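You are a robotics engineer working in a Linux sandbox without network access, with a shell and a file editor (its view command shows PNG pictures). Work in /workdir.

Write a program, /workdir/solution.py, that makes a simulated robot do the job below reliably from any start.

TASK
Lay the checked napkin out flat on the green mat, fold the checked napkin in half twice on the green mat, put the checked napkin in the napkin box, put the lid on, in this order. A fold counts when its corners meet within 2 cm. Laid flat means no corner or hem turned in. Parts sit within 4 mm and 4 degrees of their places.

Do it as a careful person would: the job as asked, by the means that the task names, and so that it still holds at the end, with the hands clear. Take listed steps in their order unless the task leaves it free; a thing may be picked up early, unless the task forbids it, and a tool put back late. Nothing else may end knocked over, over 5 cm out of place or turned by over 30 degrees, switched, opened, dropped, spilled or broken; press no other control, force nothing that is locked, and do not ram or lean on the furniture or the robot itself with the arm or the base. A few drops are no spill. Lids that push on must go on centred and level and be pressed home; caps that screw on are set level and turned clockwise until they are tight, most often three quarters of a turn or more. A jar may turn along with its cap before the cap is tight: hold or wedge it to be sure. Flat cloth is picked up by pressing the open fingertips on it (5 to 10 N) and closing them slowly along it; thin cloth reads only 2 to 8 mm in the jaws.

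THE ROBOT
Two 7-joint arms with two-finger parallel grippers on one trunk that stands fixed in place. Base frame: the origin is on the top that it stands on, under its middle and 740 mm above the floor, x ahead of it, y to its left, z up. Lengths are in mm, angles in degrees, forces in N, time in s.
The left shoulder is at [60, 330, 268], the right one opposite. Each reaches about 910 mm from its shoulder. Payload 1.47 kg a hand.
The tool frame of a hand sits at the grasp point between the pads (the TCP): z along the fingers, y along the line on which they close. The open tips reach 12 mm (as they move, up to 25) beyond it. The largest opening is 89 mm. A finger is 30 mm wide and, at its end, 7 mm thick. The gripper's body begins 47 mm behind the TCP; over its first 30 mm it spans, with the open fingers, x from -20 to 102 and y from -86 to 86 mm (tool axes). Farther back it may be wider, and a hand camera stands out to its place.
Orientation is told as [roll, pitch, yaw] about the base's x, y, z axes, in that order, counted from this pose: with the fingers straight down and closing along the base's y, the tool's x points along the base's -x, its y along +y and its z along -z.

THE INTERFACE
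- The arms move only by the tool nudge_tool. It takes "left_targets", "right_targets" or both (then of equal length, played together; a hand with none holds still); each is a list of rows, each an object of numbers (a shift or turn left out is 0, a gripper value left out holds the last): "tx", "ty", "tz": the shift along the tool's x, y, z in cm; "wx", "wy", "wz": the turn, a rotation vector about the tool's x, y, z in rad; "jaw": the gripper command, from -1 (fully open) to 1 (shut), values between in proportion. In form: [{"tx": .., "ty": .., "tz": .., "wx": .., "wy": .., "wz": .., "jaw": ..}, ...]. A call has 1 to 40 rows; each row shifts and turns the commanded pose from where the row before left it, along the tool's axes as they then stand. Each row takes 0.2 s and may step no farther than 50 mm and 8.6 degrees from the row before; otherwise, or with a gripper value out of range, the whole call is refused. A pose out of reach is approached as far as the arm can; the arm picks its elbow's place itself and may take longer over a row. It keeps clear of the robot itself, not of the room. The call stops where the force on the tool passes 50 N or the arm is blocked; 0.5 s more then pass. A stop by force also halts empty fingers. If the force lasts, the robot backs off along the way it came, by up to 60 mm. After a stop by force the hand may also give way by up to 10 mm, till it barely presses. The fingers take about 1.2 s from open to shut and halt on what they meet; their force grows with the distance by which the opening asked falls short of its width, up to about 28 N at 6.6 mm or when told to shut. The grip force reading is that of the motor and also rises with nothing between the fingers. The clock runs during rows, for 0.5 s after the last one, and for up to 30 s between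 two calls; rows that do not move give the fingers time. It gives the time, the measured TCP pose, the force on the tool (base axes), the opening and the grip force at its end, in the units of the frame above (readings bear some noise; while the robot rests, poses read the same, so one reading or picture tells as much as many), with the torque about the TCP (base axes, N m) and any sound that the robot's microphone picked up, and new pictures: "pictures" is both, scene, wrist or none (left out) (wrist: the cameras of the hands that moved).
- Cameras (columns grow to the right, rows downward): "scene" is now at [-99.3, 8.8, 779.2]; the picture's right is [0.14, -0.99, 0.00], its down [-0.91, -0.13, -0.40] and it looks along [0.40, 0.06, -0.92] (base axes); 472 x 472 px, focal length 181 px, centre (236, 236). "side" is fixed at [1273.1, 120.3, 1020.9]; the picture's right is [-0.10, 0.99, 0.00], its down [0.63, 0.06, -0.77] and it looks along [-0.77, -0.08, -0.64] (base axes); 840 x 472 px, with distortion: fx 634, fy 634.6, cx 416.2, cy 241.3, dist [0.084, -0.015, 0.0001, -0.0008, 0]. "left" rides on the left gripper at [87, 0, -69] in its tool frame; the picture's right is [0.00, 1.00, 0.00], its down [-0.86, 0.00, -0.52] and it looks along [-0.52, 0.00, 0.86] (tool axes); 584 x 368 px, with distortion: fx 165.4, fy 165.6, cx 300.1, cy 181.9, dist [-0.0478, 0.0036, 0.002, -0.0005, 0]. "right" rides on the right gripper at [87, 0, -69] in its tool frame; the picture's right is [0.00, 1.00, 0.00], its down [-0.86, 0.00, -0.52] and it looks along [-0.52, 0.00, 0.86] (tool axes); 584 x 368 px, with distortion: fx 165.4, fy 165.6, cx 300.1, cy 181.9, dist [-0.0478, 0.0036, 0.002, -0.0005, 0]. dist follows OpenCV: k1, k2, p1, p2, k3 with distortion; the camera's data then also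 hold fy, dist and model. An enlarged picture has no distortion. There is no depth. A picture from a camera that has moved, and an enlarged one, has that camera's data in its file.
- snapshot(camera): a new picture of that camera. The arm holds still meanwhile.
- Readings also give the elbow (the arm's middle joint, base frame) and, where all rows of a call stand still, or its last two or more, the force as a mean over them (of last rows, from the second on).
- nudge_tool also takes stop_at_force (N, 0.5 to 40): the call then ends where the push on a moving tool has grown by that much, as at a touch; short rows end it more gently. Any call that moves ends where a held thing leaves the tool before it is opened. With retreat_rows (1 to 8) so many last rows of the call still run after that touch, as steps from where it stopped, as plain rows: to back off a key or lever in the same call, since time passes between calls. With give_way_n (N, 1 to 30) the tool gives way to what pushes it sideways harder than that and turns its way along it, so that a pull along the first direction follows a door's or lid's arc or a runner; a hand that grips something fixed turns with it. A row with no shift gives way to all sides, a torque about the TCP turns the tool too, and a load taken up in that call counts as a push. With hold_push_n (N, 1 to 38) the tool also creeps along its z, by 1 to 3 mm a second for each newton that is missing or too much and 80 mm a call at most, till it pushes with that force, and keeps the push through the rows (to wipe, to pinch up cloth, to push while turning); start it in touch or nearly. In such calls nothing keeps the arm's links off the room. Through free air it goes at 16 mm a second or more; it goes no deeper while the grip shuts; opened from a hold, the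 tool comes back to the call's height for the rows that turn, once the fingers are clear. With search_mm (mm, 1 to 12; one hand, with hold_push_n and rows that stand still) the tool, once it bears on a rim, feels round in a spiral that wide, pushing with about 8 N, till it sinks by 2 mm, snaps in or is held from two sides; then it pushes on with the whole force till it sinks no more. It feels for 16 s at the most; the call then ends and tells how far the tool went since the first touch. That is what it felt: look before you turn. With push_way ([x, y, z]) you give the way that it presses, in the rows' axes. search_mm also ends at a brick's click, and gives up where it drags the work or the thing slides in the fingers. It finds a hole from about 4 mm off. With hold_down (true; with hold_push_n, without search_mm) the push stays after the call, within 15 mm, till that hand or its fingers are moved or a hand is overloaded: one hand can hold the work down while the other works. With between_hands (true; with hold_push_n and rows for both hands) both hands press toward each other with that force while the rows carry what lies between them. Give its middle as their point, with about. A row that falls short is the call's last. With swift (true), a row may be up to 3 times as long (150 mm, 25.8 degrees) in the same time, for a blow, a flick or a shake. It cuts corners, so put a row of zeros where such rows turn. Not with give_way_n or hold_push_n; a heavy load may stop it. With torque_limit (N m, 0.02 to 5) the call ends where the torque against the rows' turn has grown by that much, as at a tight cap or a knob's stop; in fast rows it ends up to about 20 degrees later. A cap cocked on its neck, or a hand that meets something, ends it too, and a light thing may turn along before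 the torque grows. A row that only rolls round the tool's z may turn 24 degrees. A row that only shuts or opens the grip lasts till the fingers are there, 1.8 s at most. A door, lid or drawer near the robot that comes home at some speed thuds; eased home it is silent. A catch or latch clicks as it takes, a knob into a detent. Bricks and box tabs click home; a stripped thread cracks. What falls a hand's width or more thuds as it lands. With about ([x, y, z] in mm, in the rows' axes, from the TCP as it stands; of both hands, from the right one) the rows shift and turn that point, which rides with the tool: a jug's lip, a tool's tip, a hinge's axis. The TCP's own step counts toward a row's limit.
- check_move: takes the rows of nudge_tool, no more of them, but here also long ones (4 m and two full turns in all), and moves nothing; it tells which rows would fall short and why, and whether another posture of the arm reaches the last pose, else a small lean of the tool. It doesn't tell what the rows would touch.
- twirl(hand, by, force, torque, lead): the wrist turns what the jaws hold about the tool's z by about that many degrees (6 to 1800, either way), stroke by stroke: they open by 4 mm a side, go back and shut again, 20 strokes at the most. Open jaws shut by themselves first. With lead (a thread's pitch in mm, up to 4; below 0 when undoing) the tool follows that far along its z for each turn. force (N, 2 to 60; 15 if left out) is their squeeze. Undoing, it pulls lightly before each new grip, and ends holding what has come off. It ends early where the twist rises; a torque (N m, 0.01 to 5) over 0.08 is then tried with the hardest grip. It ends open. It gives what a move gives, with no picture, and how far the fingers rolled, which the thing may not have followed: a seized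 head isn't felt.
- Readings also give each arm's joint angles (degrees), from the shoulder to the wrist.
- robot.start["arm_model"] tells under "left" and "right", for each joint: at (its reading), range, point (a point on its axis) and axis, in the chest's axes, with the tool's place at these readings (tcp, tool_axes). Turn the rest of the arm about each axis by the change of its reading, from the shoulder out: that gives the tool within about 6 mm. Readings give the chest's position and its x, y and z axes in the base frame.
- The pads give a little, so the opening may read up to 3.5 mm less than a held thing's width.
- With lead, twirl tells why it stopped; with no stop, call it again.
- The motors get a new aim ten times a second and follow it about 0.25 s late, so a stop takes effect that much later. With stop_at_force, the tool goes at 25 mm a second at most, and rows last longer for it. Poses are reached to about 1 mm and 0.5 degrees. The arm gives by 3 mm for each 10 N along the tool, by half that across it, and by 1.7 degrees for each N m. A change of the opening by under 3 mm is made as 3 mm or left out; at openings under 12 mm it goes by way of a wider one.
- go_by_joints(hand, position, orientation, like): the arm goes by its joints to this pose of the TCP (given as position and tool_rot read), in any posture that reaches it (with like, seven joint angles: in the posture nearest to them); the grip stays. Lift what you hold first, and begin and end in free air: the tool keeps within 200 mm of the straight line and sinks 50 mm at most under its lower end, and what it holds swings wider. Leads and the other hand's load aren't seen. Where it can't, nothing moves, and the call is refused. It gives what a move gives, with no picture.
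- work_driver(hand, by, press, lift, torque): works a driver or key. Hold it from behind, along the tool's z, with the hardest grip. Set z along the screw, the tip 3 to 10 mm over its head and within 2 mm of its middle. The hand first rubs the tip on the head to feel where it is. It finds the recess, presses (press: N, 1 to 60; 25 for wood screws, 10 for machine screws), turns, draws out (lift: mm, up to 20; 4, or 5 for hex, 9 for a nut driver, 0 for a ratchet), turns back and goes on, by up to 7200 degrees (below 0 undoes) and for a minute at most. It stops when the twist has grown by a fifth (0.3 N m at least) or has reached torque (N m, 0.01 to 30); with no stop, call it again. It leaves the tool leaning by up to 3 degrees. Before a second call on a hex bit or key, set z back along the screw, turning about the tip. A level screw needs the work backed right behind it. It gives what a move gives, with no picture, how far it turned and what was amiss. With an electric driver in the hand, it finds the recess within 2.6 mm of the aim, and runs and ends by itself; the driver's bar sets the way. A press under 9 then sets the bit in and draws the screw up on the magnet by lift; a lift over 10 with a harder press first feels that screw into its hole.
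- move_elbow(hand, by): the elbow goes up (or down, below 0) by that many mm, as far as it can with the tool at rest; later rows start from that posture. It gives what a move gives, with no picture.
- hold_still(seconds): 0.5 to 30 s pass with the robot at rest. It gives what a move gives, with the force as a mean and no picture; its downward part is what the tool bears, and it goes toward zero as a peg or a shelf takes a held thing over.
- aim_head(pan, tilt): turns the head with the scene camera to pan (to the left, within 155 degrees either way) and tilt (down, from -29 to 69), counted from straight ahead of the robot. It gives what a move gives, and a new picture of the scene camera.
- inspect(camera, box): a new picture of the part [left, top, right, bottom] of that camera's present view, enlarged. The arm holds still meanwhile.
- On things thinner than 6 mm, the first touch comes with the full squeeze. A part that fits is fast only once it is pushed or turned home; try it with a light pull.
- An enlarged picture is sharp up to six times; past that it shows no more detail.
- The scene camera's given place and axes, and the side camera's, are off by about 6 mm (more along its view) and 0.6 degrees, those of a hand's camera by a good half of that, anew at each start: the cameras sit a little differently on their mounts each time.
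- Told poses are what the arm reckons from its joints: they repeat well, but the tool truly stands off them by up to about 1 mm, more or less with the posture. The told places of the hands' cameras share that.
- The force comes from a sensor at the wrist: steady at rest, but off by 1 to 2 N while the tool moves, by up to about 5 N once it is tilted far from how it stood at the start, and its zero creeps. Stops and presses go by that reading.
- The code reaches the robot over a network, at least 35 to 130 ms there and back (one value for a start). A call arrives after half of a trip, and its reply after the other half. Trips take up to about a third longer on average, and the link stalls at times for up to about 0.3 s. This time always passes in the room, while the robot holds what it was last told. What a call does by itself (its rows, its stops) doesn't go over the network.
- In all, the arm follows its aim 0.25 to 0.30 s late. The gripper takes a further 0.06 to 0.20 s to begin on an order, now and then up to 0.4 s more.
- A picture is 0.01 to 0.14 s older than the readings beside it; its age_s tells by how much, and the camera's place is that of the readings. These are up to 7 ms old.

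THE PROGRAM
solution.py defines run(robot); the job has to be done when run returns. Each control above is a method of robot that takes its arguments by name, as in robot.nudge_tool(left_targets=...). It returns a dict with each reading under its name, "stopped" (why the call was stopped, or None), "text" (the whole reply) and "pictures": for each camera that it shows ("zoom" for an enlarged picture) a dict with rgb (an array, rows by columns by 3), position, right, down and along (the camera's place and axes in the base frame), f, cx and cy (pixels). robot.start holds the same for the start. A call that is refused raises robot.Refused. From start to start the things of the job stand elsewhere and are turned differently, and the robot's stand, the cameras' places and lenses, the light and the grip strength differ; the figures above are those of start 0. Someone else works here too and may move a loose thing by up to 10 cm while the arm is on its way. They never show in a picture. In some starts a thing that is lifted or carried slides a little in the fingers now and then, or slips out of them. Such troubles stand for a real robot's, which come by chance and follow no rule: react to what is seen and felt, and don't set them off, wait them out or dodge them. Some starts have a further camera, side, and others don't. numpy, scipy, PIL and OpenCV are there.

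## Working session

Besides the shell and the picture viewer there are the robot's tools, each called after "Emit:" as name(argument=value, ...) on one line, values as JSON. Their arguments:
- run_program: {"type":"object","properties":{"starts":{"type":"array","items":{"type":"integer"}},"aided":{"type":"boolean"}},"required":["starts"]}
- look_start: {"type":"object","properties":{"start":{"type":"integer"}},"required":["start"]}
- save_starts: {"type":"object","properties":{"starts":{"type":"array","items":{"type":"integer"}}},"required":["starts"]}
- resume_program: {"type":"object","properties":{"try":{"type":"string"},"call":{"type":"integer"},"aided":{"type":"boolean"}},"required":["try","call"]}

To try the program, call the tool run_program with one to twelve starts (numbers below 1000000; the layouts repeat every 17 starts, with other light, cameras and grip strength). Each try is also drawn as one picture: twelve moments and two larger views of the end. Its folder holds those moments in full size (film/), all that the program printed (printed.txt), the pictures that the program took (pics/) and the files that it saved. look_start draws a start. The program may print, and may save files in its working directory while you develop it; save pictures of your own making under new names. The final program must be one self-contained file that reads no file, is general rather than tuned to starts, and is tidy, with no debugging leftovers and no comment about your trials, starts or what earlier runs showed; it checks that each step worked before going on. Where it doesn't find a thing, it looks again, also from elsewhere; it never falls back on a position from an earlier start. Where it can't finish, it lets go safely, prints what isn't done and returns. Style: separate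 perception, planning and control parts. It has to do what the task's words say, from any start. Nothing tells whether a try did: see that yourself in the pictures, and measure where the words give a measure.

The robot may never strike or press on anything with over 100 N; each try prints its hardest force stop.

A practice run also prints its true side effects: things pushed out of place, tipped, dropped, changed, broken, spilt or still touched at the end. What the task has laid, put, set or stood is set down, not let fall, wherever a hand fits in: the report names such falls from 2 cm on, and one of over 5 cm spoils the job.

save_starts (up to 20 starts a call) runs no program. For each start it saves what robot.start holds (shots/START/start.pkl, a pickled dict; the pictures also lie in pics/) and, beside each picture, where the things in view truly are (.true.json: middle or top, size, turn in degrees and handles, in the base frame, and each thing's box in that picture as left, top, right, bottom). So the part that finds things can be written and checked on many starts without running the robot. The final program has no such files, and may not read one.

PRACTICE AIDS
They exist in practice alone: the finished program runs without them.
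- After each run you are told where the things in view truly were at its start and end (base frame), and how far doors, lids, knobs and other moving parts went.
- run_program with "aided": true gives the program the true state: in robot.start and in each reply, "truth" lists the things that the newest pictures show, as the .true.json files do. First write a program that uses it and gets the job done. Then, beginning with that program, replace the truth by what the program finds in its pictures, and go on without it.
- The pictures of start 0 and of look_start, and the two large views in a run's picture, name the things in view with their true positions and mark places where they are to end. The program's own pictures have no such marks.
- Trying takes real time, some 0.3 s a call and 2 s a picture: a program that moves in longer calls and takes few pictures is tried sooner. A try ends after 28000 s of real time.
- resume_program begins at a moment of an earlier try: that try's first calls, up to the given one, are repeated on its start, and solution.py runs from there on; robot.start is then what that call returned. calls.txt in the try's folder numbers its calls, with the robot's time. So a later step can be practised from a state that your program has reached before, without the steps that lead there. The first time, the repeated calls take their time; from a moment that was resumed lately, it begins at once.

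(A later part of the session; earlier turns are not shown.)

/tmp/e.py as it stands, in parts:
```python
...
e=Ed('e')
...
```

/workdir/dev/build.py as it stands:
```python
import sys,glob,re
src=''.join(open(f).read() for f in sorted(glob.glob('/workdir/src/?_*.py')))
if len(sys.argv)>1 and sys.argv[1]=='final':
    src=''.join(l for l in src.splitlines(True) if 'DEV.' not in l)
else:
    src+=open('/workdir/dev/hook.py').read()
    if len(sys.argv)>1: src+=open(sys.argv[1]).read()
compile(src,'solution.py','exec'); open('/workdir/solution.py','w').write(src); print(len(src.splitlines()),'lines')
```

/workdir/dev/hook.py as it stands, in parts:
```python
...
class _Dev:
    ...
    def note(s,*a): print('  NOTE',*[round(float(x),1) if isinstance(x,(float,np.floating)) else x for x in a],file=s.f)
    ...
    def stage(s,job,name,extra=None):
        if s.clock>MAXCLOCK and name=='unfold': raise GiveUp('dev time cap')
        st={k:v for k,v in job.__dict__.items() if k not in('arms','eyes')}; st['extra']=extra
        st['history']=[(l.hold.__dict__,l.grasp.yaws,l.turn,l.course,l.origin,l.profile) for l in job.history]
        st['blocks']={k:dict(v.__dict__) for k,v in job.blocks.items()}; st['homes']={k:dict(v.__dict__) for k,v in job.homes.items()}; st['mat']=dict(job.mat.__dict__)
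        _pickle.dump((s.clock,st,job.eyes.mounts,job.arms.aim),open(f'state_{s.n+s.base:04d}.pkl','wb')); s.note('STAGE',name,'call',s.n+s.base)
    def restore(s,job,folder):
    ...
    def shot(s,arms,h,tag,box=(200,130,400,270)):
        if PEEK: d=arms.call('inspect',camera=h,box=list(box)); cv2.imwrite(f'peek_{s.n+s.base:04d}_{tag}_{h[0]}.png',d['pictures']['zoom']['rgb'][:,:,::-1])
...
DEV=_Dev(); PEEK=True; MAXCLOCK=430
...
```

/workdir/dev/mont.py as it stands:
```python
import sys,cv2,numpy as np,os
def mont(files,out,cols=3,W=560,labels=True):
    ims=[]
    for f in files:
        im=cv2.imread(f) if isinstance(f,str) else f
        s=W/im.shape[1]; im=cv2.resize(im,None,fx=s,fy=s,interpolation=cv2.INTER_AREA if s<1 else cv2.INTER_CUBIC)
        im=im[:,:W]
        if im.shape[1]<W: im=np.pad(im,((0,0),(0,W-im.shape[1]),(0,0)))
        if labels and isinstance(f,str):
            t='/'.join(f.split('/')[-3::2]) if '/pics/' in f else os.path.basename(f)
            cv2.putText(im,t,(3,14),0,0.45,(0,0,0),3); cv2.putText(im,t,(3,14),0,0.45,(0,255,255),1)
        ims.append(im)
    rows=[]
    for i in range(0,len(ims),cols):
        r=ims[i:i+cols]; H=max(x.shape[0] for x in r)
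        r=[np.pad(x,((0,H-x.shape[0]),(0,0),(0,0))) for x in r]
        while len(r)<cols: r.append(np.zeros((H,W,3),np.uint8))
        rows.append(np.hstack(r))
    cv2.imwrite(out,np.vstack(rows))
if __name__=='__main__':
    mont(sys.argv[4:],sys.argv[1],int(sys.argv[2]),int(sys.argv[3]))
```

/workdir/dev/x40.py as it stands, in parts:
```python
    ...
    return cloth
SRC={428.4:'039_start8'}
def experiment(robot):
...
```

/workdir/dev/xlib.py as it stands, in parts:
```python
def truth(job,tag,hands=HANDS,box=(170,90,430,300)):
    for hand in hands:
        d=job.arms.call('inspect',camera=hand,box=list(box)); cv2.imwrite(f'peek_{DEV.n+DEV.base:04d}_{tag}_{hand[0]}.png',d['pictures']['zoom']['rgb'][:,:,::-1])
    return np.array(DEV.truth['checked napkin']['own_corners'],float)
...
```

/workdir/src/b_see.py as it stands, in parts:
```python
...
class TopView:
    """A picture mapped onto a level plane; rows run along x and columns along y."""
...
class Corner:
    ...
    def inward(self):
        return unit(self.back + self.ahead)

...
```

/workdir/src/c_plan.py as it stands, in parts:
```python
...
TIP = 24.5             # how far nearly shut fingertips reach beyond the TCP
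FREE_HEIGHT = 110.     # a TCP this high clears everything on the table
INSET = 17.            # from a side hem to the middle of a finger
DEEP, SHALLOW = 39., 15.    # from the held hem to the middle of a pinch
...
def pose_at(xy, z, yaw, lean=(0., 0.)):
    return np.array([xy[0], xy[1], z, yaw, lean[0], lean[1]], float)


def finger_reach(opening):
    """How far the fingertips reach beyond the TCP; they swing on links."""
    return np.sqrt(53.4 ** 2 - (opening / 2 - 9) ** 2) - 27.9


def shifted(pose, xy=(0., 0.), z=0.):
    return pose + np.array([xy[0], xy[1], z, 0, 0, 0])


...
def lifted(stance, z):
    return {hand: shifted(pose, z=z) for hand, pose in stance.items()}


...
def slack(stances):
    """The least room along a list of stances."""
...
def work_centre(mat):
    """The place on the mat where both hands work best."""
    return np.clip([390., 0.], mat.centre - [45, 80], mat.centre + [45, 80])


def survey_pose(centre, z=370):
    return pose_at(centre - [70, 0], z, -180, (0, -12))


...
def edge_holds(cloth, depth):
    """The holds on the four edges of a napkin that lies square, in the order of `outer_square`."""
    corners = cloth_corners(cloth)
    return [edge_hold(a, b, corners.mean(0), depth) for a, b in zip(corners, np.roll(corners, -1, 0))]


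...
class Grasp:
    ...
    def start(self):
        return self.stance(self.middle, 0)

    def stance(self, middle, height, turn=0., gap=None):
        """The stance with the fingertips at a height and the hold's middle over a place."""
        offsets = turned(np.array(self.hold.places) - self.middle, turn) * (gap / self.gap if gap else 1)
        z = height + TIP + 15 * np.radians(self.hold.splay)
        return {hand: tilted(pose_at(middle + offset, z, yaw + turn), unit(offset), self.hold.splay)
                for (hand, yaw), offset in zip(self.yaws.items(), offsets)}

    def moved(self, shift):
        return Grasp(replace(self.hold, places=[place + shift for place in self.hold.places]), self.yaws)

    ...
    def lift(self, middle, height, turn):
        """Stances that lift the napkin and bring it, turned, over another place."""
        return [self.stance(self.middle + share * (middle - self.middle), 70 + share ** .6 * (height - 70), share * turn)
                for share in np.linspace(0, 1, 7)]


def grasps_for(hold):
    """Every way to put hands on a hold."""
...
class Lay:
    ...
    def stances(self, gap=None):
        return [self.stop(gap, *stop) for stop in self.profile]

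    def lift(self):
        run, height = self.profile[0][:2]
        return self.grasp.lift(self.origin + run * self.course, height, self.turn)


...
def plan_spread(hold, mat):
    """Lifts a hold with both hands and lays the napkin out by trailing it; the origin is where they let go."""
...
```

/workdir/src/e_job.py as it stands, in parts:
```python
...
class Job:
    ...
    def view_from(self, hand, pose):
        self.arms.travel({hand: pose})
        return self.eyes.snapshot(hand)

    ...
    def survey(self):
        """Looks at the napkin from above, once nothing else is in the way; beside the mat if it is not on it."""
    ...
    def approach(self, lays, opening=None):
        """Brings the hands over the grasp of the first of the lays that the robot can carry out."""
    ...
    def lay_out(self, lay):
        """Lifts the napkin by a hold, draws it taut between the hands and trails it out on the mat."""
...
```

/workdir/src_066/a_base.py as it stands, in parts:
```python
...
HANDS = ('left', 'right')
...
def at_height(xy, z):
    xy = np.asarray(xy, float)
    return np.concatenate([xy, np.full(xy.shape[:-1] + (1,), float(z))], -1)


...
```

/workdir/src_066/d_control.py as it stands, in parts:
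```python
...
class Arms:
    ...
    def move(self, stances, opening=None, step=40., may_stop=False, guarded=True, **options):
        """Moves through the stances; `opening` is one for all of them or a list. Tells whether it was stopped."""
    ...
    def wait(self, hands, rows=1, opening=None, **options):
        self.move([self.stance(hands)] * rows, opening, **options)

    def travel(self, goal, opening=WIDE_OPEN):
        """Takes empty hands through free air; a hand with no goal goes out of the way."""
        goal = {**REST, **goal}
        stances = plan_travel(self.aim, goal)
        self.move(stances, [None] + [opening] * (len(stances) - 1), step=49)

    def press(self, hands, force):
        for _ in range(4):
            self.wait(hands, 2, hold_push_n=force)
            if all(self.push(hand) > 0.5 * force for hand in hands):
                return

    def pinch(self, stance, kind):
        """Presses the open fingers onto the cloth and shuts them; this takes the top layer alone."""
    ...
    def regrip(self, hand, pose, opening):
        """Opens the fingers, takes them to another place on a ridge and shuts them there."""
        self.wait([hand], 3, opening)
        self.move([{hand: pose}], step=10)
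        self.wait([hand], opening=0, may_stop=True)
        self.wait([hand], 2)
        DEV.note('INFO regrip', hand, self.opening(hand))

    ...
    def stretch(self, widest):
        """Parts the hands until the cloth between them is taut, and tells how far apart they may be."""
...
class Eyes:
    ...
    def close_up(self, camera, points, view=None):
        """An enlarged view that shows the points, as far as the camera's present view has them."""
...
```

```bash
cd /workdir; cat dev/kinks.py; grep -il "stagger\|expose\|peel" dev/*.py src*/*.py; for f in 23 25 28 29 30 32 34 40 42 43 44; do echo "== x$f"; grep -h "^def \|#" dev/x$f.py | cut -c1-170; done; ls runs/068_start6 | tr '\n' ' '
```

```text
import sys,re,glob,json,ast,numpy as np,cv2,importlib.util,os
os.chdir('/tmp'); sp=importlib.util.spec_from_file_location('s','/workdir/solution.py'); S=importlib.util.module_from_spec(sp); sys.modules['s']=S; sp.loader.exec_module(S)
from PIL import Image
run=sys.argv[1]; rows=[]
for s in sys.argv[2:]:
    d=f'/workdir/runs/{run}_start{s}'; L=open(d+'/log.txt').read(); L=L[:L.index('STAGE flat')]
    n=sum(1 for m in re.finditer(r'^\[\d+ .*\] inspe',L,re.M))
    Z=sorted(glob.glob(d+'/pics/*zoom*.png'))[n-1]
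    l=[l for l in L.split('\n') if 'TRUE napkin [' in l][-1]; C=np.array(ast.literal_eval(l[l.index('[['):l.index(']]')+2]),float)
    p=json.load(open(Z[:-4]+'.json')); p['rgb']=np.array(Image.open(Z).convert('RGB')); v=S.View(p); row=[]
    for c in C:
        t=S.TopView(v,c[:2]-50,c[:2]+50,1.,step=0.42); im=np.ascontiguousarray(t.rgb[:236,:236,::-1].astype(np.uint8)); cv2.circle(im,(119,119),4,(255,255,0),1); cv2.putText(im,f'{s}: z{c[2]:.0f}',(3,16),0,0.55,(0,0,0),2); row.append(im)
    rows.append(np.hstack(row))
rows=[np.hstack(rows[i:i+2]) for i in range(0,len(rows)-1,2)]
cv2.imwrite('/workdir/v/m.png',np.vstack(rows))
== x23
def probe(arms, hand, xy, opening, yaw, tag):
def scoop2(arms, grasp, pin_places, opening, h, force, verbose=True):
def exp_scoop(job):
def look_hanging(job, tag):
def swift(arms, offsets):
def iron(job, corners, k):
def exp_ear(job):
def experiment(robot):
== x25
def finger_reach(opening):
def pinning_pose(place, outward, yaw, opening, rise):
def sweep(job, hold, widest):
def experiment(robot):
== x28
def true_corners(job,tag,box=(150,90,450,300),hand='left'):
def rel(C,o,c,tag):
def release(job,hands,inward,how):
def do_fold(job,lay,mode,how,tag,thick=None,w=(0.5,0.5)):
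def experiment(robot):
== x29
def truth(job,tag,hands=HANDS,box=(170,90,430,300)):
def one(hand,place,inward):
def merge(ds): return {k:v for d in ds for k,v in d.items()}
def share(a,tag,free):
def zero(a): return {h:(a.push(h),np.array(a.readings[h+'_moment'])) for h in HANDS}
def lift_and_back(job,G,tag,z=90):
def scoop_trial(job,G,hs,force,tag,bite=28):
def level_trial(job,G,opening,force,tag):
def ends(job):
def experiment(robot):
== x30
def truth(job,tag,hands=HANDS,box=(170,90,430,300)):
def rel(C,o,c,tag):
def result(job,tag):
def hand_footprint(pose):
def probe(job):
def corner_hold(corners,centre,depth=10):
def squeeze(a,g):
def _wait(self,hands,rows=1,opening=None,**options): return self.move([self.stance(hands)]*rows,opening,**options)
def quad(cloth):
def experiment(robot):
== x32
def truth(job,tag,hands=HANDS,box=(170,90,430,300)):
def rel(C,o,c,tag):
def result(job,tag):
def hand_footprint(pose):
def probe(job):
def corner_hold(corners,centre,depth=10):
def squeeze(a,g):
def _wait(self,hands,rows=1,opening=None,**options): return self.move([self.stance(hands)]*rows,opening,**options)
def quad(cloth):
def pair_slack(stance):
def middle_holds(Q,long_only):
def plan_mid(holds,mat,courses):
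def scene(job,tag,xy):
def experiment(robot):
== x34
def truth(job,tag,hands=HANDS,box=(170,90,430,300)):
def rel(C,o,c,tag):
def result(job,tag):
def hand_footprint(pose):
def probe(job):
def corner_hold(corners,centre,depth=10):
def squeeze(a,g):
def _wait(self,hands,rows=1,opening=None,**options): return self.move([self.stance(hands)]*rows,opening,**options)
def quad(cloth):
def variant():
def pair_slack(stance):
def middle_holds(Q,long_only):
def plan_mid(holds,mat,courses):
def scene(job,tag,xy):
def experiment(robot):
== x40
def variant():
def corners_now(): return np.array(DEV.truth['checked napkin']['own_corners'],float)
def fold2(job,cloth,toward,V):
def nudge(job,cloth,course,side,to,back):
def experiment(robot):
== x42
def variant():
def corners_now(): return np.array(DEV.truth['checked napkin']['own_corners'],float)
def leaned(p,e,b):
def shot(a,h,tag,box=(170,110,430,290)):
def fold2(job,cloth,toward,V):
def fold2s(job,cloth,toward,V):
def lfo(self,hands,inward):
def experiment(robot):
== x43
def variant():
def corners_now(): return np.array(DEV.truth['checked napkin']['own_corners'],float)
def leaned(p,e,b):
def shot(a,h,tag,box=(170,110,430,290)):
def fold2(job,cloth,toward,V):
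def lfo(self,hands,inward):
def relay(job,cloth,toward,n,courses,gap=121.2):
def experiment(robot):
== x44
def variant():
def corners_now(): return np.array(DEV.truth['checked napkin']['own_corners'],float)
def leaned(p,e,b):
def shot(a,h,tag,box=(170,110,430,290)):
def fold2(job,cloth,toward,V):
def lfo(self,hands,inward):
def stance(self,middle,height,turn=0.,gap=None):
def pinning(self, opening):
def scoop(self, grasp):
def second_folds(cloth, toward_crease, mat, blocks):
def relay(job,cloth,toward,gap=124.,place=(400,0)):
def experiment(robot):
calls.txt film film.png log.txt peek_0155_pinched_l.png peek_0156_pinched_r.png peek_0159_hang_r.png peek_0161_landed_r.png peek_0180_ridge_r.png peek_0189_pinched_l.png peek_0190_pinched_r.png peek_0193_hang_r.png peek_0195_landed_r.png peek_0208_pinched_l.png peek_0209_pinched_r.png peek_0212_hang_r.png peek_0214_landed_r.png peek_0226_pinched_l.png peek_0227_pinched_r.png peek_0230_hang_r.png peek_0232_landed_r.png peek_0264_pinched_l.png peek_0265_pinched_r.png peek_0267_hang_r.png peek_0269_landed_r.png pics printed.txt solution.py state_0062.pkl state_0074.pkl state_0087.pkl state_0100.pkl state_0113.pkl state_0131.pkl state_0148.pkl state_0165.pkl state_0199.pkl state_0218.pkl state_0236.pkl state_0276.pkl state_0290.pkl top_01.png top_02.png top_03.png top_04.png top_05.png top_06.png top_07.png top_08.png top_09.png top_10.png top_11.png top_12.png top_13.png 
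```

```bash
cd /workdir; cat dev/x23.py | sed -n 55,122p; cat dev/x46.py; python3 dev/kinks.py 068 0 1 2 3 4 5 6 7 9 10
```

```text
        try:
            d = job.arms.call('inspect', camera=cam, box=list(box))
            cv2.imwrite(f'peek_{DEV.n+DEV.base:04d}_{tag}_{cam}.png', d['pictures']['zoom']['rgb'][:, :, ::-1])
        except Setback as e: DEV.note(e)

def swift(arms, offsets):
    base = arms.stance(HANDS)
    rows = [({h: shifted(p, o[:2], o[2]) for h, p in base.items()}, None) for o in offsets]
    DEV.note('swift', arms.send(list(HANDS), rows, dict(swift=True)))

def iron(job, corners, k):
    arms = job.arms
    corner, out = corners[k], unit(corners[k] - corners[k - 2])
    best = None
    for hand, other in itertools.permutations(HANDS):
        for yaw, back, turn in itertools.product(yaws_closing_along(hand, corner, out), (250, 300), range(-120, 121, 30)):
            pin = corner - back * out
            pin = tip_pose(pin, 0, easy_yaw(other, pin) + turn)
            st = [{hand: tip_pose(corner + r * out, 0, yaw), other: pin} for r in (-90, 12)]
            s = min(slack(st), 40) - 0.02 * abs(turn)
            if best is None or s > best[0]: best = s, hand, other, st
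    s, hand, other, st = best
    DEV.note('iron', k, s, hand)
    if s < 0: return
    arms.travel({h: raised(p) for h, p in st[0].items()}, 0)
    arms.move([{h: shifted(p, z=z) for h, p in st[0].items()} for z in (14, 3)])
    arms.press([other], 8); arms.press([hand], 3)
    arms.move([arms.stance([hand], z=0.3 * (arms.push(hand) - 1))] * 2)
    for r in range(3):
        d = arms.call('inspect', camera=hand, box=[190, 110, 410, 290]); cv2.imwrite(f'peek_{DEV.n+DEV.base:04d}_iron{k}_{hand[0]}.png', d['pictures']['zoom']['rgb'][:, :, ::-1])
        arms.move([arms.stance([hand], 34 * out)], step=8)
    arms.move([arms.stance(HANDS, z=40)])

def exp_ear(job):
    arms = job.arms
    job.eyes.turn_head(0, 50)
    for flip in (False, True):
        cloth = job.survey(); c = outer_square(cloth)
        hold = min(edge_holds(c, SHALLOW), key=lambda hold: hold.inward[0])
        lay = plan_spread(hold, job.mat)
        DEV.note('lay', lay.turn, lay.course, lay.origin)
        arms.pinch(lay.grasp.stance(lay.grasp.middle, 0))
        g = lay.grasp
        arms.move(g.lift(np.array([380., 0.]), 350, 0))
        gap = arms.stretch(hold.span + 14)
        arms.move([g.stance(np.array([380., 0.]), 350, 0, gap - 10)])
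        look_hanging(job, 'hang')
        if not flip:
            swift(arms, [(50, 0, 0), (50, 0, 0), (-50, 0, 0), (-50, 0, 0), (50, 0, 0), (50, 0, 0), (-50, 0, 0), (-50, 0, 0), (0, 0, 0)])
            arms.wait(HANDS, 8); look_hanging(job, 'shaken')
            swift(arms, [(0, 0, 50), (0, 0, 50), (0, 0, -30), (0, 0, 50), (0, 0, -30), (0, 0, 50), (0, 0, 0)])
            arms.wait(HANDS, 8); look_hanging(job, 'jerked')
            arms.move([g.stance(np.array([x, 0.]), z, 0, gap) for x, z in ((190, 320), (195, 285), (260, 262), (330, 165), (420, 30), (445, 5), (450, 3))], step=24)
            arms.smooth_out(HANDS, np.array([20., 0.]))
        else:
            arms.move([g.stance(np.array([x, 0.]), z, 0, gap) for x, z in ((520, 320), (515, 285), (450, 262), (350, 165), (240, 30), (205, 5), (200, 3))], step=24)
            arms.smooth_out(HANDS, np.array([-20., 0.]))
    cloth = job.survey(); c = outer_square(cloth)
    for k in range(4):
        iron(job, c, k)
        job.survey()

def experiment(robot):
    job = Job(robot)
    if robot.start['clock'] < 230:
        DEV.restore(job, '022_start3'); exp_scoop(job)
    else:
        DEV.restore(job, '022_start0'); exp_ear(job)

def variant():
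    L=open('/workdir/dev/variants.txt').read().split(); open('/workdir/dev/variants.txt','w').write(' '.join(L[1:])); DEV.note('INFO variant',L[0]); return L[0]
_if=is_folded
def is_folded(c,n): DEV.note('INFO is_folded',_if(c,n)); return True
def experiment(robot):
    V=variant().split(','); job=Job(robot); DEV.restore(job,V[0]); job.clutter=[]
    cloth=job.survey(); hold=min(edge_holds(cloth,BITE),key=lambda e:e.inward@job.extra)
    lay=job.approach(plan_fold([hold],job.mat,job.blocks,(360,0),(180,),DEEP_GRIP_PROFILE),BITE+10)
    DEV.corners(job,lay,'before'); job.arms.scoop(lay.grasp); cloth=job.hang_and_lay(lay); DEV.corners(job,lay,'end'); DEV.stage(job,'folded once',lay.course)
    cloth,toward=job.fold_again(cloth,lay.course)
    cloth,toward=job.square_up(cloth,toward)
    C=np.array(DEV.truth['checked napkin']['own_corners'],float)
    if 'pack' in V and np.linalg.norm(C[:,None]-C,axis=-1).max()<50: job.pack(cloth,toward)
```

View /workdir/v/m.png

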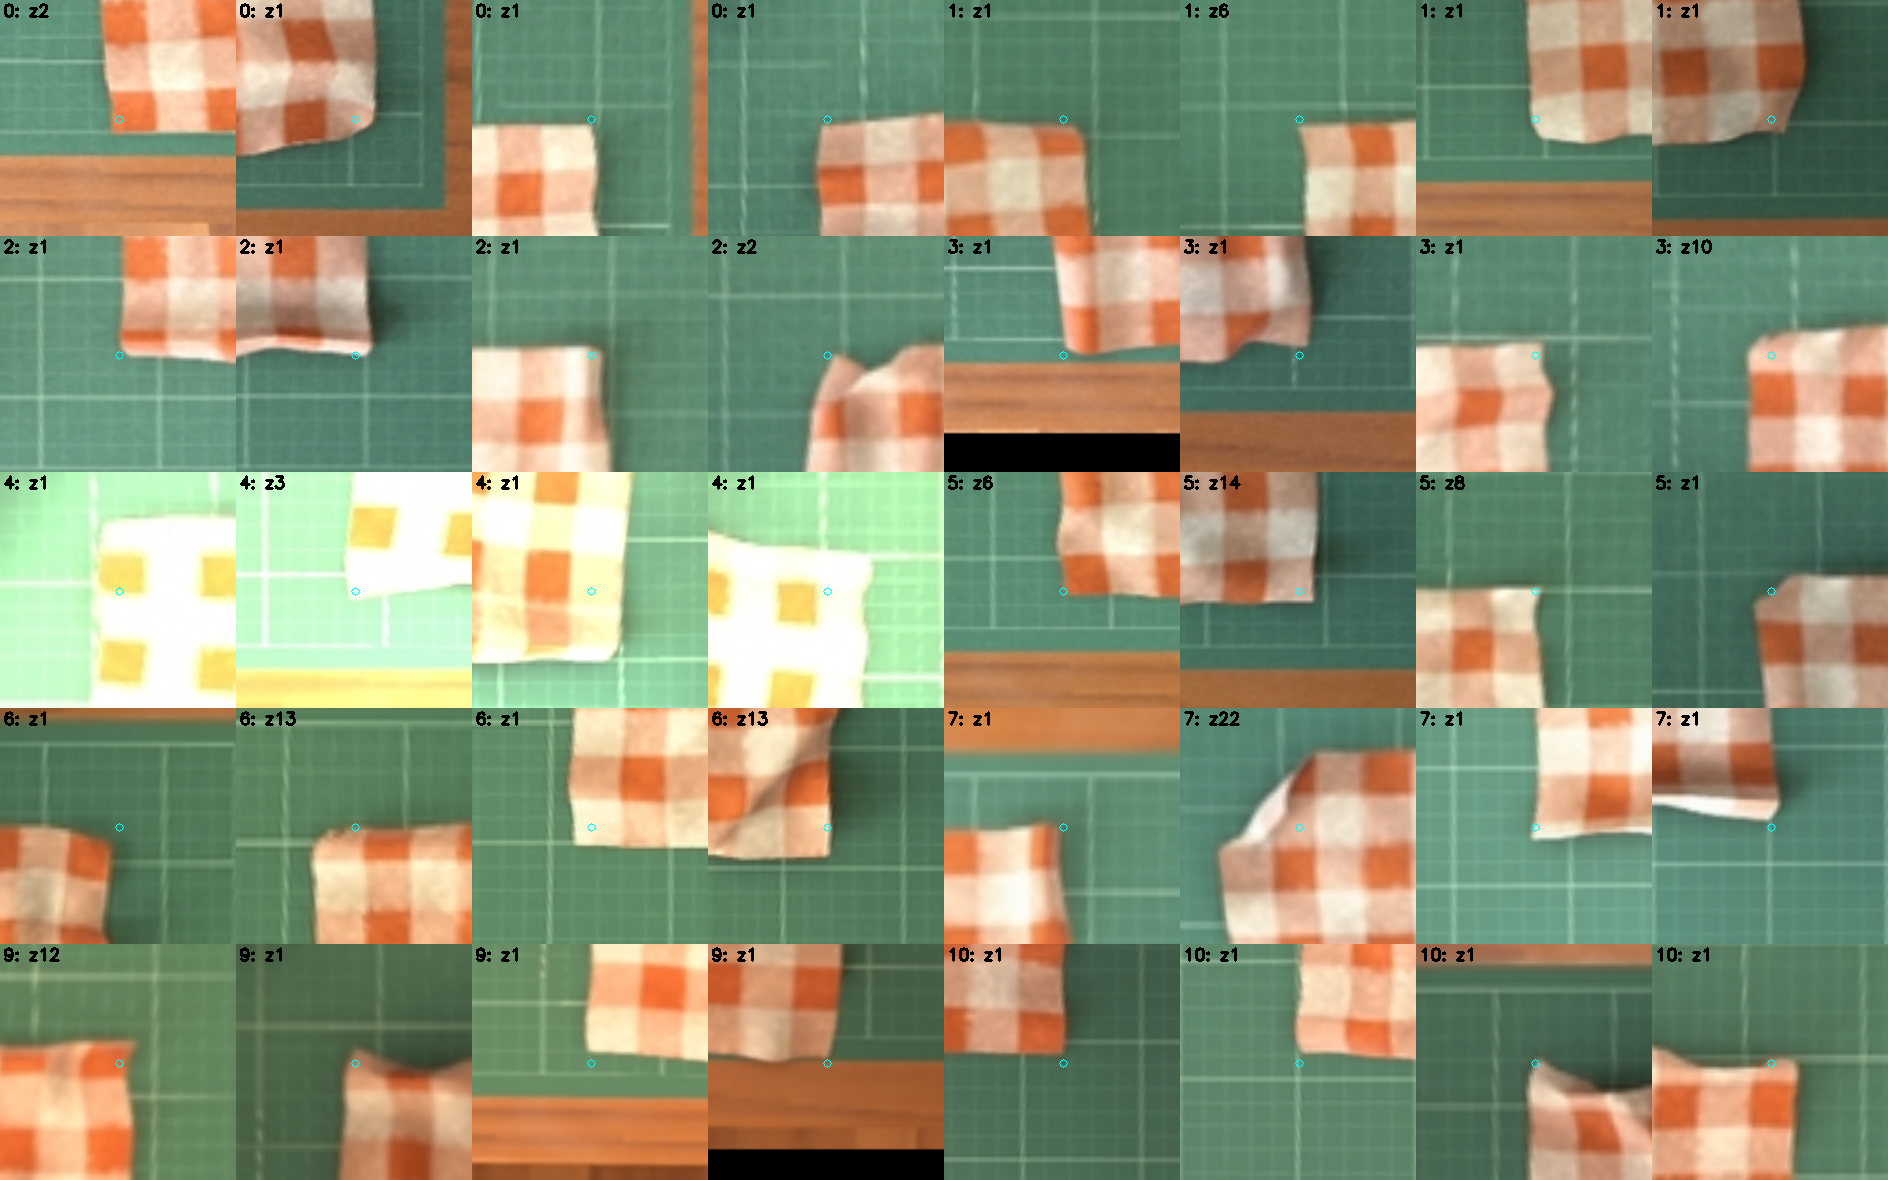

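```bash
cd /workdir; cp -r src src_068; cat > dev/x48.py <<'EOF'

def crops(job,tag):
    view=job.view_from('right',survey_pose(work_centre(job.mat)))
    C=np.array(DEV.truth['checked napkin']['own_corners'],float); row=[]
    for c in C:
        v=job.eyes.close_up('right',at_height([c[:2]+d for d in ([-60,-60],[60,60],[-60,60],[60,-60])],0),view)
        t=TopView(v,c[:2]-60,c[:2]+60,1.,step=0.35); im=np.ascontiguousarray(t.rgb[:340,:340,::-1].astype(np.uint8)); cv2.putText(im,f'{tag}: z{c[2]:.0f}',(3,16),0,0.55,(0,0,0),2); row.append(im)
    cv2.imwrite(f'crop_{DEV.n:03d}_{tag}.png',np.hstack(row))
def iron(arms,grasp,force=6):
    out=-grasp.hold.inward; start=grasp.start
    def at(o,sink): return {h:shifted(p,out*o/2,finger_reach(o)-TIP+sink[h]) for h,p in start.items()}
    arms.travel(lifted(at(12,dict.fromkeys(start,0)),FREE_HEIGHT-TIP),12)
    arms.move([at(12,dict.fromkeys(start,z)) for z in (16,2.5)],12)
    arms.press(start,force)
    sink={h:arms.aim[h][2]-p[2] for h,p in at(12,dict.fromkeys(start,0)).items()}
    os=[*range(18,73,6),72,72]
    arms.move([at(o,sink) for o in os],[float(o) for o in os])
    DEV.shot(arms,'right','ironed',(150,100,450,300))
    arms.move([arms.stance(start,z=40)])
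def experiment(robot):
    job=Job(robot); DEV.restore(job,'039_start8'); job.clutter=[]
    cloth=job.survey(); hold=max(edge_holds(cloth,SHALLOW),key=lambda e:e.inward@job.extra)
    job.lay_out(job.approach(plan_spread(hold,job.mat)))
    cloth=job.survey(); DEV.stage(job,'flat'); crops(job,'before')
    holds=sorted(edge_holds(cloth,64),key=lambda h:-abs(h.inward[0]))
    for k,hold in enumerate(holds):
        g=next(grasps_for(hold),None); DEV.note('iron',k,hold.inward,g is not None)
        if g: iron(job.arms,g)
        if k in(1,3): job.survey(); crops(job,f'after{k}')
EOF
python3 dev/build.py dev/x48.py
```

```text
2027 lines
```

Emit:
resume_program(try="039_start8", call=159, aided=true)

```text
start 8: the program ran to its end; ended at 335 s after 54 calls; force stops 0; side effects: none; picture: runs/069_start8/film.png
truly, at the start (base frame, mm): checked napkin middle [383.0, -50.0, 22.0], its own corners [[463.0, -90.0, 1.0], [407.0, 15.0, 1.0], [423.0, -12.0, 23.0], [300.0, -149.0, 12.0]], 18% lying open; green mat top [315.0, -50.0, 0.0], turned 90.0 degrees; napkin box top [309.0, 169.0, 4.0], turned -151.0 degrees; napkin box middle [309.0, 169.0, 20.0], turned -151.0 degrees; bow lid middle [294.0, -331.0, 22.0], turned 148.0 degrees
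truly, at the end (base frame, mm): checked napkin middle [314.0, 20.0, 5.0], its own corners [[230.0, -152.0, 1.0], [310.0, 34.0, 1.0], [238.0, 157.0, 4.0], [223.0, 161.0, 1.0]], 48% lying open; green mat top [315.0, -50.0, 0.0], turned 90.0 degrees; napkin box top [312.0, 380.0, 4.0], turned -180.0 degrees; napkin box middle [312.0, 380.0, 20.0], turned -180.0 degrees; bow lid middle [312.0, -384.0, 22.0], turned -179.0 degrees
```

```bash
cd /workdir; grep -v "^\[" runs/069_start8/log.txt | cut -c1-200; python3 dev/mont.py v/m.png 4 450 runs/069_start8/top_*.png; python3 dev/mont.py v/n.png 1 1360 runs/069_start8/crop_*.png
```

```text
  NOTE restored 276.6 276.9
  TRUE napkin [[200, 74, 1], [201, 76, 1], [516, 81, 3], [515, 80, 4]] open 0.49 top 15.0 d [2, 315, 2, 315, 316, 314]
  TRUE napkin box [312.0, 380.0, 20.0] -180.0 tilt 0 [0.0, 40.0]
  TRUE bow lid [312.0, -384.0, 22.0] -179.0 tilt 0 [0.0, 44.0]
    ! every row is in reach
  NOTE plan hem w324 lr t90 c180 -320
    ! stopped in row 2 (left hand): the force on the tool changed by as much as was asked; the commanded pose now lies on the row's line, as far along as the tool got
  NOTE gap 290.3 -> 292.7
  TRUE napkin [[228, -156, 1], [309, 36, 1], [233, 155, 5], [218, 156, 1]] open 0.47 top 29.0 d [208, 141, 16, 312, 311, 151]
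  NOTE STAGE flat call 177
  NOTE iron 0 [ 1. -0.] True
  TRUE napkin [[231, -154, 1], [309, 36, 1], [228, 153, 0], [206, 155, 0]] open 0.49 top 29.0 d [205, 142, 22, 310, 307, 157]
  NOTE iron 1 [-1.   0.1] True
  TRUE napkin [[230, -152, 1], [310, 35, 1], [240, 158, 4], [225, 162, 1]] open 0.48 top 25.0 d [203, 142, 16, 314, 310, 153]
  TRUE napkin [[230, -152, 1], [310, 34, 1], [238, 157, 4], [223, 161, 1]] open 0.48 top 26.0 d [202, 143, 16, 313, 309, 154]
  NOTE iron 2 [-0.1  1. ] False
  NOTE iron 3 [-0. -1.] False
```

View /workdir/v/m.png

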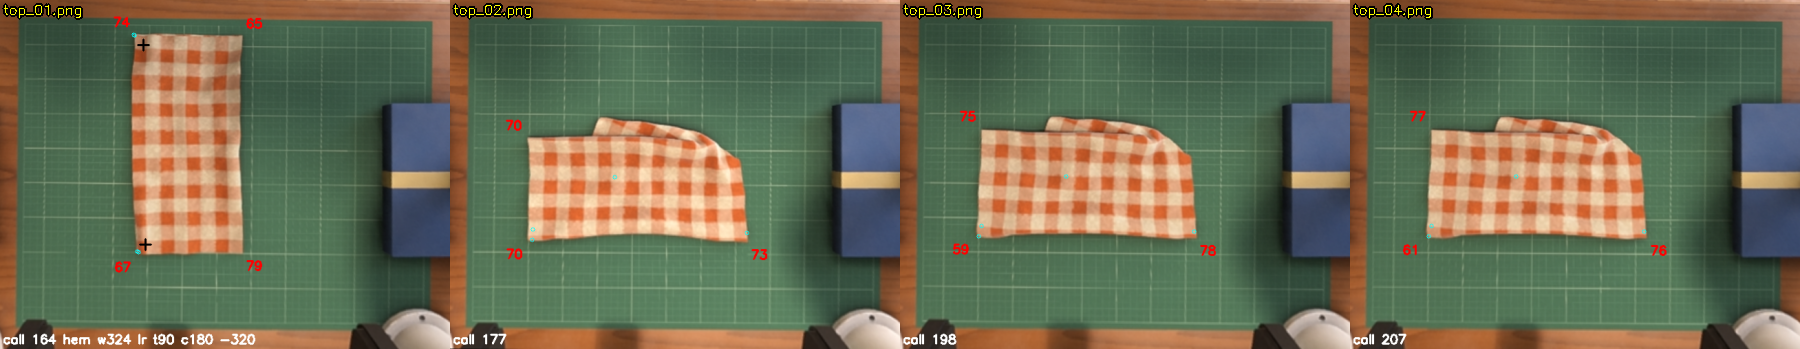

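View /workdir/v/n.png

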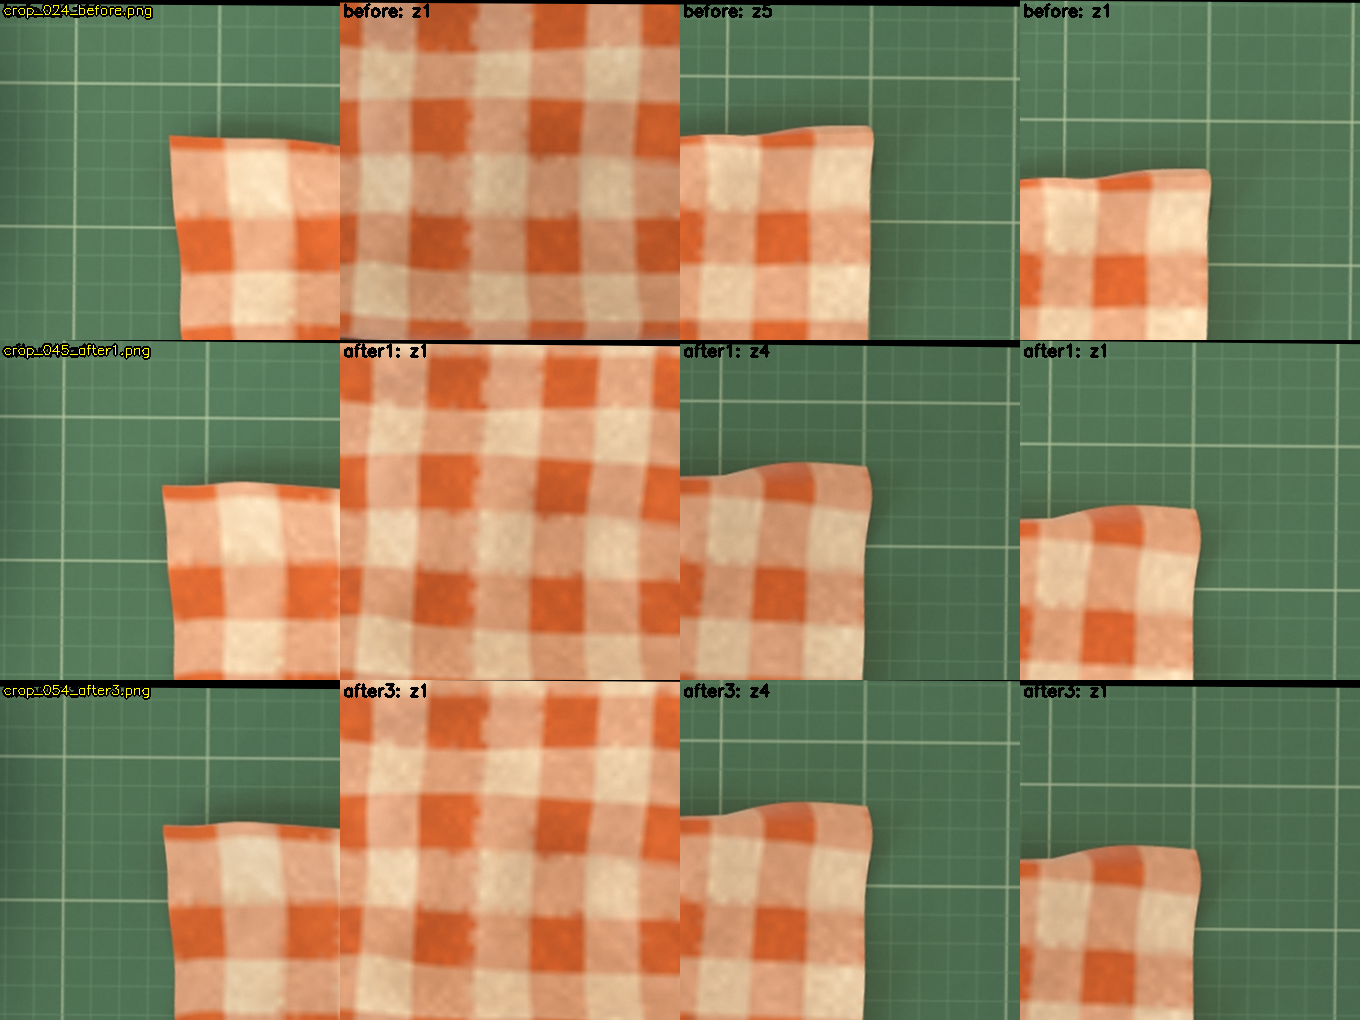

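```bash
cd /workdir; for s in 0 1 2 3 4 5 6 7 9 10 11; do echo "== $s"; awk '/STAGE flat/{f=1} f' runs/068_start$s/log.txt | grep "REL\|RESULT" | head -6 | grep -v pinched | cut -c8-120; done; grep -h "NOTE plan" runs/068_start{0,1,2,3,6,9,10}/log.txt | awk '{printf "%s ", $3} /middle/{}' 
```

```text
== 0
REL before [[-149, -159, 1], [-156, 155, 1], [154, -152, 2], [142, 151, 1]]
REL hang [[239, -155, 36], [237, 160, 37], [242, -156, 35], [237, 152, 41]]
REL landed [[156, -157, 2], [158, 158, 3], [156, -158, 4], [154, 152, 4]]
REL end [[156, -157, 2], [158, 158, 2], [156, -158, 4], [154, 152, 3]]
RESULT [2, 7, 309, 310, 315, 316] top 11.0
== 1
REL before [[-155, -155, 6], [-152, 152, 1], [157, -158, 1], [157, 149, 1]]
REL hang [[239, -158, 33], [233, 155, 39], [240, -160, 34], [227, 139, 46]]
REL landed [[156, -159, 1], [143, 154, 13], [158, -160, 1], [154, 144, 6]]
REL end [[156, -159, 1], [144, 154, 13], [158, -160, 1], [155, 145, 5]]
RESULT [2, 16, 304, 305, 313, 315] top 18.0
== 2
REL before [[-156, -155, 1], [-147, 151, 2], [156, -156, 1], [152, 152, 1]]
REL hang [[234, -154, 33], [236, 152, 44], [234, -157, 32], [244, 152, 36]]
REL landed [[156, -161, 4], [144, 152, 5], [159, -161, 6], [153, 152, 11]]
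REL end [[156, -160, 6], [144, 152, 5], [160, -161, 8], [153, 152, 11]]
RESULT [5, 11, 312, 312, 313, 313] top 19.0
== 3
REL before [[-150, -141, 10], [-152, 155, 1], [157, -157, 1], [158, 151, 1]]
REL hang [[219, -146, 40], [223, 155, 36], [223, -154, 35], [224, 146, 40]]
REL landed [[155, -148, 1], [151, 158, 4], [158, -152, 2], [156, 155, 1]]
REL end [[154, -148, 1], [150, 157, 4], [149, -158, 1], [154, 153, 1]]
RESULT [6, 11, 301, 305, 311, 315] top 13.0
== 4
REL before [[-150, -155, 3], [-153, 103, 1], [149, -89, 1], [142, 122, 1]]
REL hang [[224, -146, 37], [240, 138, 33], [234, -106, 34], [253, 143, 45]]
REL landed [[137, -153, 12], [155, 159, 1], [155, -106, 1], [149, 145, 12]]
REL end [[136, -154, 9], [156, 159, 1], [154, -106, 1], [149, 145, 12]]
RESULT [19, 52, 251, 265, 299, 314] top 21.0
== 5
REL before [[-146, -152, 1], [-154, 152, 8], [157, -151, 6], [150, 156, 14]]
REL hang [[242, -148, 40], [232, 158, 35], [245, -153, 36], [250, 154, 35]]
REL landed [[144, -146, 6], [155, 156, 6], [155, -152, 15], [145, 151, 25]]
REL end [[143, -146, 7], [155, 156, 6], [155, -152, 15], [146, 150, 25]]
RESULT [16, 22, 297, 302, 302, 308] top 25.0
== 6
REL before [[-155, -161, 1], [-149, 141, 13], [148, -143, 13], [153, 156, 1]]
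REL hang [[236, -156, 34], [224, 145, 43], [266, -140, 43], [245, 154, 35]]
REL landed [[105, -157, 1], [143, 140, 1], [152, -144, 6], [159, 153, 2]]
REL end [[100, -158, 1], [143, 138, 1], [149, -145, 3], [159, 151, 2]]
RESULT [21, 51, 283, 297, 299, 314] top 16.0
== 7
REL before [[-124, -130, 22], [-156, 147, 1], [140, -156, 1], [152, 156, 1]]
REL hang [[210, -141, 46], [235, 149, 31], [238, -160, 40], [235, 156, 38]]
REL landed [[118, -121, 1], [154, 153, 6], [155, -159, 1], [157, 157, 5]]
REL end [[118, -121, 1], [154, 153, 5], [156, -159, 1], [158, 157, 5]]
RESULT [6, 54, 276, 281, 312, 316] top 12.0
== 9
REL before [[-160, -153, 1], [-148, 157, 1], [154, -162, 1], [150, 144, 12]]
REL hang [[233, -152, 31], [226, 150, 34], [241, -135, 41], [251, 138, 37]]
REL landed [[155, -162, 2], [155, 153, 11], [152, -165, 3], [156, 145, 14]]
REL end [[157, -161, 2], [155, 151, 13], [154, -164, 3], [156, 142, 16]]
RESULT [4, 10, 303, 306, 312, 315] top 16.0
== 10
REL before [[-155, -150, 1], [-149, 160, 1], [160, -155, 1], [143, 150, 1]]
REL hang [[237, -142, 34], [225, 155, 34], [233, -160, 35], [240, 149, 37]]
REL landed [[132, -129, 11], [95, 149, 1], [157, -164, 1], [150, 150, 1]]
REL end [[129, -129, 11], [95, 149, 1], [153, -164, 1], [150, 149, 1]]
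RESULT [44, 55, 279, 280, 313, 318] top 15.0
== 11
heap tip loose loose hem middle middle tip loose loose hem hem hem hem middle middle hem hem tip loose loose hem hem hem hem middle middle hem hem heap tip loose loose hem hem hem hem hem middle middle hem hem hem heap tip loose loose hem hem middle middle hem hem hem heap tip loose loose hem middle middle hem hem heap tip loose loose hem middle middle hem hem 
```

```bash
cd /workdir; for s in 0 1 2 3 4 5 6 7 9 10; do echo "== $s"; awk '/STAGE folded once/{f=1} /STAGE folded twice/{f=0} f' runs/068_start$s/log.txt | grep "REL\|RESULT\|regrip" | sed 's/  NOTE //; s/INFO regrip //' | awk '/^(left|right)/{printf "%s; ",$0; next}{print}' | cut -c1-190; done
```

```text
== 0
REL before [[-157, -76, 4], [-156, -76, 2], [159, -77, 2], [153, -73, 3]]
left 2.0; left 2.3; right 2.0; right 2.0; right 2.3; left 2.3; REL pinched [[-116, -38, 4], [-121, -40, 3], [140, -41, 4], [129, -36, 4]]
REL hang [[197, -44, 51], [202, -43, 44], [227, -1, 1], [222, -34, 30]]
REL landed [[131, -46, 1], [146, -39, 1], [183, -2, 15], [170, -24, 1]]
REL end [[131, -45, 1], [146, -38, 1], [182, -1, 15], [169, -24, 1]]
RESULT [17, 27, 30, 43, 53, 69] top 18.0
== 1
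REL before [[-158, -82, 1], [-157, -80, 1], [147, -75, 5], [156, -64, 13]]
left 2.5; right 10.8; right 2.9; left 2.5; REL pinched [[-119, -71, 3], [-122, -73, 1], [123, -56, 9], [132, -43, 13]]
REL hang [[202, -63, 38], [202, -63, 32], [221, -53, 46], [229, -43, 30]]
REL landed [[124, -73, 1], [124, -70, 1], [150, -53, 2], [154, -61, 10]]
REL end [[123, -72, 1], [124, -70, 1], [147, -52, 3], [154, -60, 10]]
RESULT [2, 13, 29, 31, 33, 34] top 22.0
== 2
REL before [[-156, -85, 8], [-155, -81, 6], [157, -73, 11], [157, -64, 5]]
left 2.8; right 3.2; left 3.2; REL pinched [[-119, -83, 7], [-121, -80, 6], [121, -72, 12], [122, -63, 6]]
REL hang [[207, -74, 34], [204, -70, 31], [226, -72, 35], [223, -61, 32]]
REL landed [[124, -73, 2], [158, -73, 1], [161, -72, 10], [160, -62, 9]]
REL end [[124, -73, 2], [158, -73, 1], [161, -72, 10], [161, -62, 9]]
RESULT [10, 10, 14, 34, 38, 39] top 20.0
== 3
REL before [[-143, -79, 1], [-153, -74, 1], [158, -76, 1], [162, -72, 4]]
left 2.9; right 3.2; left 2.9; REL pinched [[-109, -71, 1], [-118, -66, 1], [113, -73, 1], [117, -70, 4]]
REL hang [[211, -64, 41], [205, -69, 46], [207, -64, 49], [218, -62, 31]]
REL landed [[147, -72, 8], [136, -78, 1], [148, -76, 8], [153, -71, 11]]
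REL end [[148, -71, 9], [137, -78, 1], [149, -75, 8], [153, -70, 11]]
RESULT [4, 5, 7, 14, 15, 20] top 17.0
== 4
REL before [[-110, -83, 1], [-159, -67, 9], [154, -73, 1], [140, -67, 12]]
left 2.3; right 2.7; left 2.3; REL pinched [[-66, -80, 1], [-117, -68, 9], [138, -50, 1], [120, -43, 12]]
REL hang [[223, -70, 82], [213, -57, 31], [230, -37, 7], [234, -43, 36]]
REL landed [[96, -72, 2], [132, -54, 1], [182, -33, 1], [159, -39, 11]]
REL end [[97, -71, 2], [132, -54, 1], [182, -33, 1], [160, -40, 11]]
RESULT [25, 33, 39, 54, 71, 93] top 22.0
== 5
REL before [[-153, -79, 15], [-148, -67, 7], [155, -75, 6], [148, -66, 25]]
left 2.9; right 11.2; right 10.9; right 10.9; left 2.9; REL pinched [[-107, -75, 14], [-101, -63, 6], [117, -68, 7], [111, -56, 25]]
REL hang [[204, -69, 51], [207, -61, 55], [226, -54, 32], [245, -51, 45]]
REL landed [[135, -67, 1], [137, -57, 1], [162, -51, 1], [157, -42, 27]]
REL end [[132, -65, 1], [133, -54, 1], [158, -48, 1], [153, -39, 27]]
RESULT [11, 26, 28, 31, 36, 42] top 27.0
== 6
REL before [[-147, -72, 3], [-158, -22, 1], [150, -85, 2], [137, -68, 1]]
left 2.6; right 2.6; left 2.9; REL pinched [[-118, -73, 8], [-133, -24, 1], [127, -82, 4], [115, -68, 1]]
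REL hang [[177, -67, 48], [219, -24, 18], [244, -78, 40], [219, -69, 42]]
REL landed [[135, -68, 1], [155, -9, 15], [161, -77, 2], [143, -63, 1]]
REL end [[135, -68, 1], [156, -9, 14], [160, -77, 1], [142, -63, 1]]
RESULT [9, 23, 27, 57, 64, 69] top 25.0
== 7
REL before [[-158, -75, 1], [-119, -38, 1], [158, -83, 5], [154, -79, 5]]
left 3.2; right 8.5; right 2.9; left 2.9; REL pinched [[-131, -54, 1], [-89, -25, 1], [133, -61, 9], [130, -62, 8]]
REL hang [[184, -34, 26], [222, -28, 36], [221, -61, 36], [220, -65, 33]]
REL landed [[127, -56, 5], [157, -34, 1], [160, -67, 7], [161, -68, 7]]
REL end [[126, -56, 4], [157, -35, 1], [158, -68, 8], [159, -68, 7]]
RESULT [1, 34, 34, 34, 35, 38] top 26.0
== 9
REL before [[-152, -80, 2], [-155, -77, 3], [151, -77, 16], [160, -76, 13]]
left 2.4; right 2.7; left 2.7; REL pinched [[-118, -82, 3], [-118, -79, 3], [109, -81, 16], [122, -80, 12]]
REL hang [[199, -67, 30], [205, -72, 39], [241, -73, 49], [231, -69, 29]]
REL landed [[165, -67, 1], [151, -73, 1], [141, -80, 24], [151, -72, 20]]
REL end [[165, -66, 1], [151, -73, 2], [141, -77, 26], [151, -71, 21]]
RESULT [13, 16, 19, 25, 26, 36] top 26.0
== 10
REL before [[-157, -81, 1], [-123, -56, 11], [156, -68, 1], [154, -14, 1]]
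left 2.4; right 2.4; left 2.8; REL pinched [[-123, -77, 1], [-90, -50, 11], [119, -75, 3], [127, -24, 1]]
REL hang [[211, -67, 35], [201, -51, 62], [223, -66, 40], [205, -19, 32]]
REL landed [[153, -74, 5], [135, -62, 2], [158, -70, 1], [163, -22, 2]]
REL end [[152, -74, 6], [134, -62, 2], [157, -70, 1], [162, -23, 1]]
RESULT [8, 22, 24, 47, 48, 52] top 17.0
```

```bash
cd /workdir; cat > dev/x49.py <<'EOF'

def shots(arms,tag,z=None):
    if z is not None: arms.move([{h:pose_at(arms.aim[h],TIP+z,arms.aim[h][3]) for h in HANDS}])
    for h in HANDS: DEV.shot(arms,h,tag,(230,160,370,260))
def iron(arms,grasp,force=8,widest=60):
    out=-grasp.hold.inward; start=grasp.start
    def at(o,sink): return {h:shifted(p,out*o/2,finger_reach(o)-TIP+sink[h]) for h,p in start.items()}
    arms.move([at(12,dict.fromkeys(start,z)) for z in (25,2.5)],12)
    arms.press(start,force)
    sink={h:arms.aim[h][2]-p[2] for h,p in at(12,dict.fromkeys(start,0)).items()}
    os=[*range(18,widest+1,6),widest,widest]
    arms.move([at(o,sink) for o in os],[float(o) for o in os])
    arms.move([arms.stance(start,z=25)])
def experiment(robot):
    job=Job(robot); DEV.restore(job,'039_start8'); job.clutter=[]; arms=job.arms
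    cloth=job.survey(); hold=replace(max(edge_holds(cloth,39),key=lambda e:e.inward@job.extra),kind='loose')
    lay=job.approach(plan_spread(hold,job.mat))
    arms.pinch(lay.grasp.start,'middle'); arms.move(lay.lift()); gap=arms.stretch(lay.hold.width-2*INSET+14)
    st=lay.stances(gap); arms.move(st[:-2],step=25); shots(arms,'a_trail'); arms.move(st[-2:],step=10); shots(arms,'b_down')
    arms.move([arms.stance(HANDS,z=-4)]); arms.press(HANDS,5)
    arms.move([arms.stance(HANDS)]*5+[arms.stance(HANDS,20*lay.course),arms.stance(HANDS,20*lay.course,20)],[12,19,26,33,40,None,None],step=8); shots(arms,'c_open')
    cloth=job.survey(); DEV.stage(job,'flat')
    hold=max(edge_holds(cloth,15),key=lambda e:e.inward[0]*-1); g=max(grasps_for(hold),key=lambda g:slack([g.start])+abs(g.yaws['left']-g.yaws['right'])/3)
    arms.travel(lifted(g.start,FREE_HEIGHT-TIP),60); arms.move([lifted(g.start,20)]); shots(arms,'d_before')
    arms.pinch(g.start,'hem'); arms.move([lifted(g.start,1)]); arms.wait(HANDS,4,60); shots(arms,'e_released',20)
    iron(arms,g.moved(30*hold.inward)); arms.move([lifted(g.start,20)]); shots(arms,'f_ironed')
    arms.move([lifted(g.start,20),lifted(g.start,3)],0); arms.press(HANDS,15); arms.move([lifted(g.start,20)],60); arms.wait(HANDS,3); shots(arms,'g_stamped')
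EOF
python3 dev/build.py dev/x49.py
```

```text
2025 lines
```

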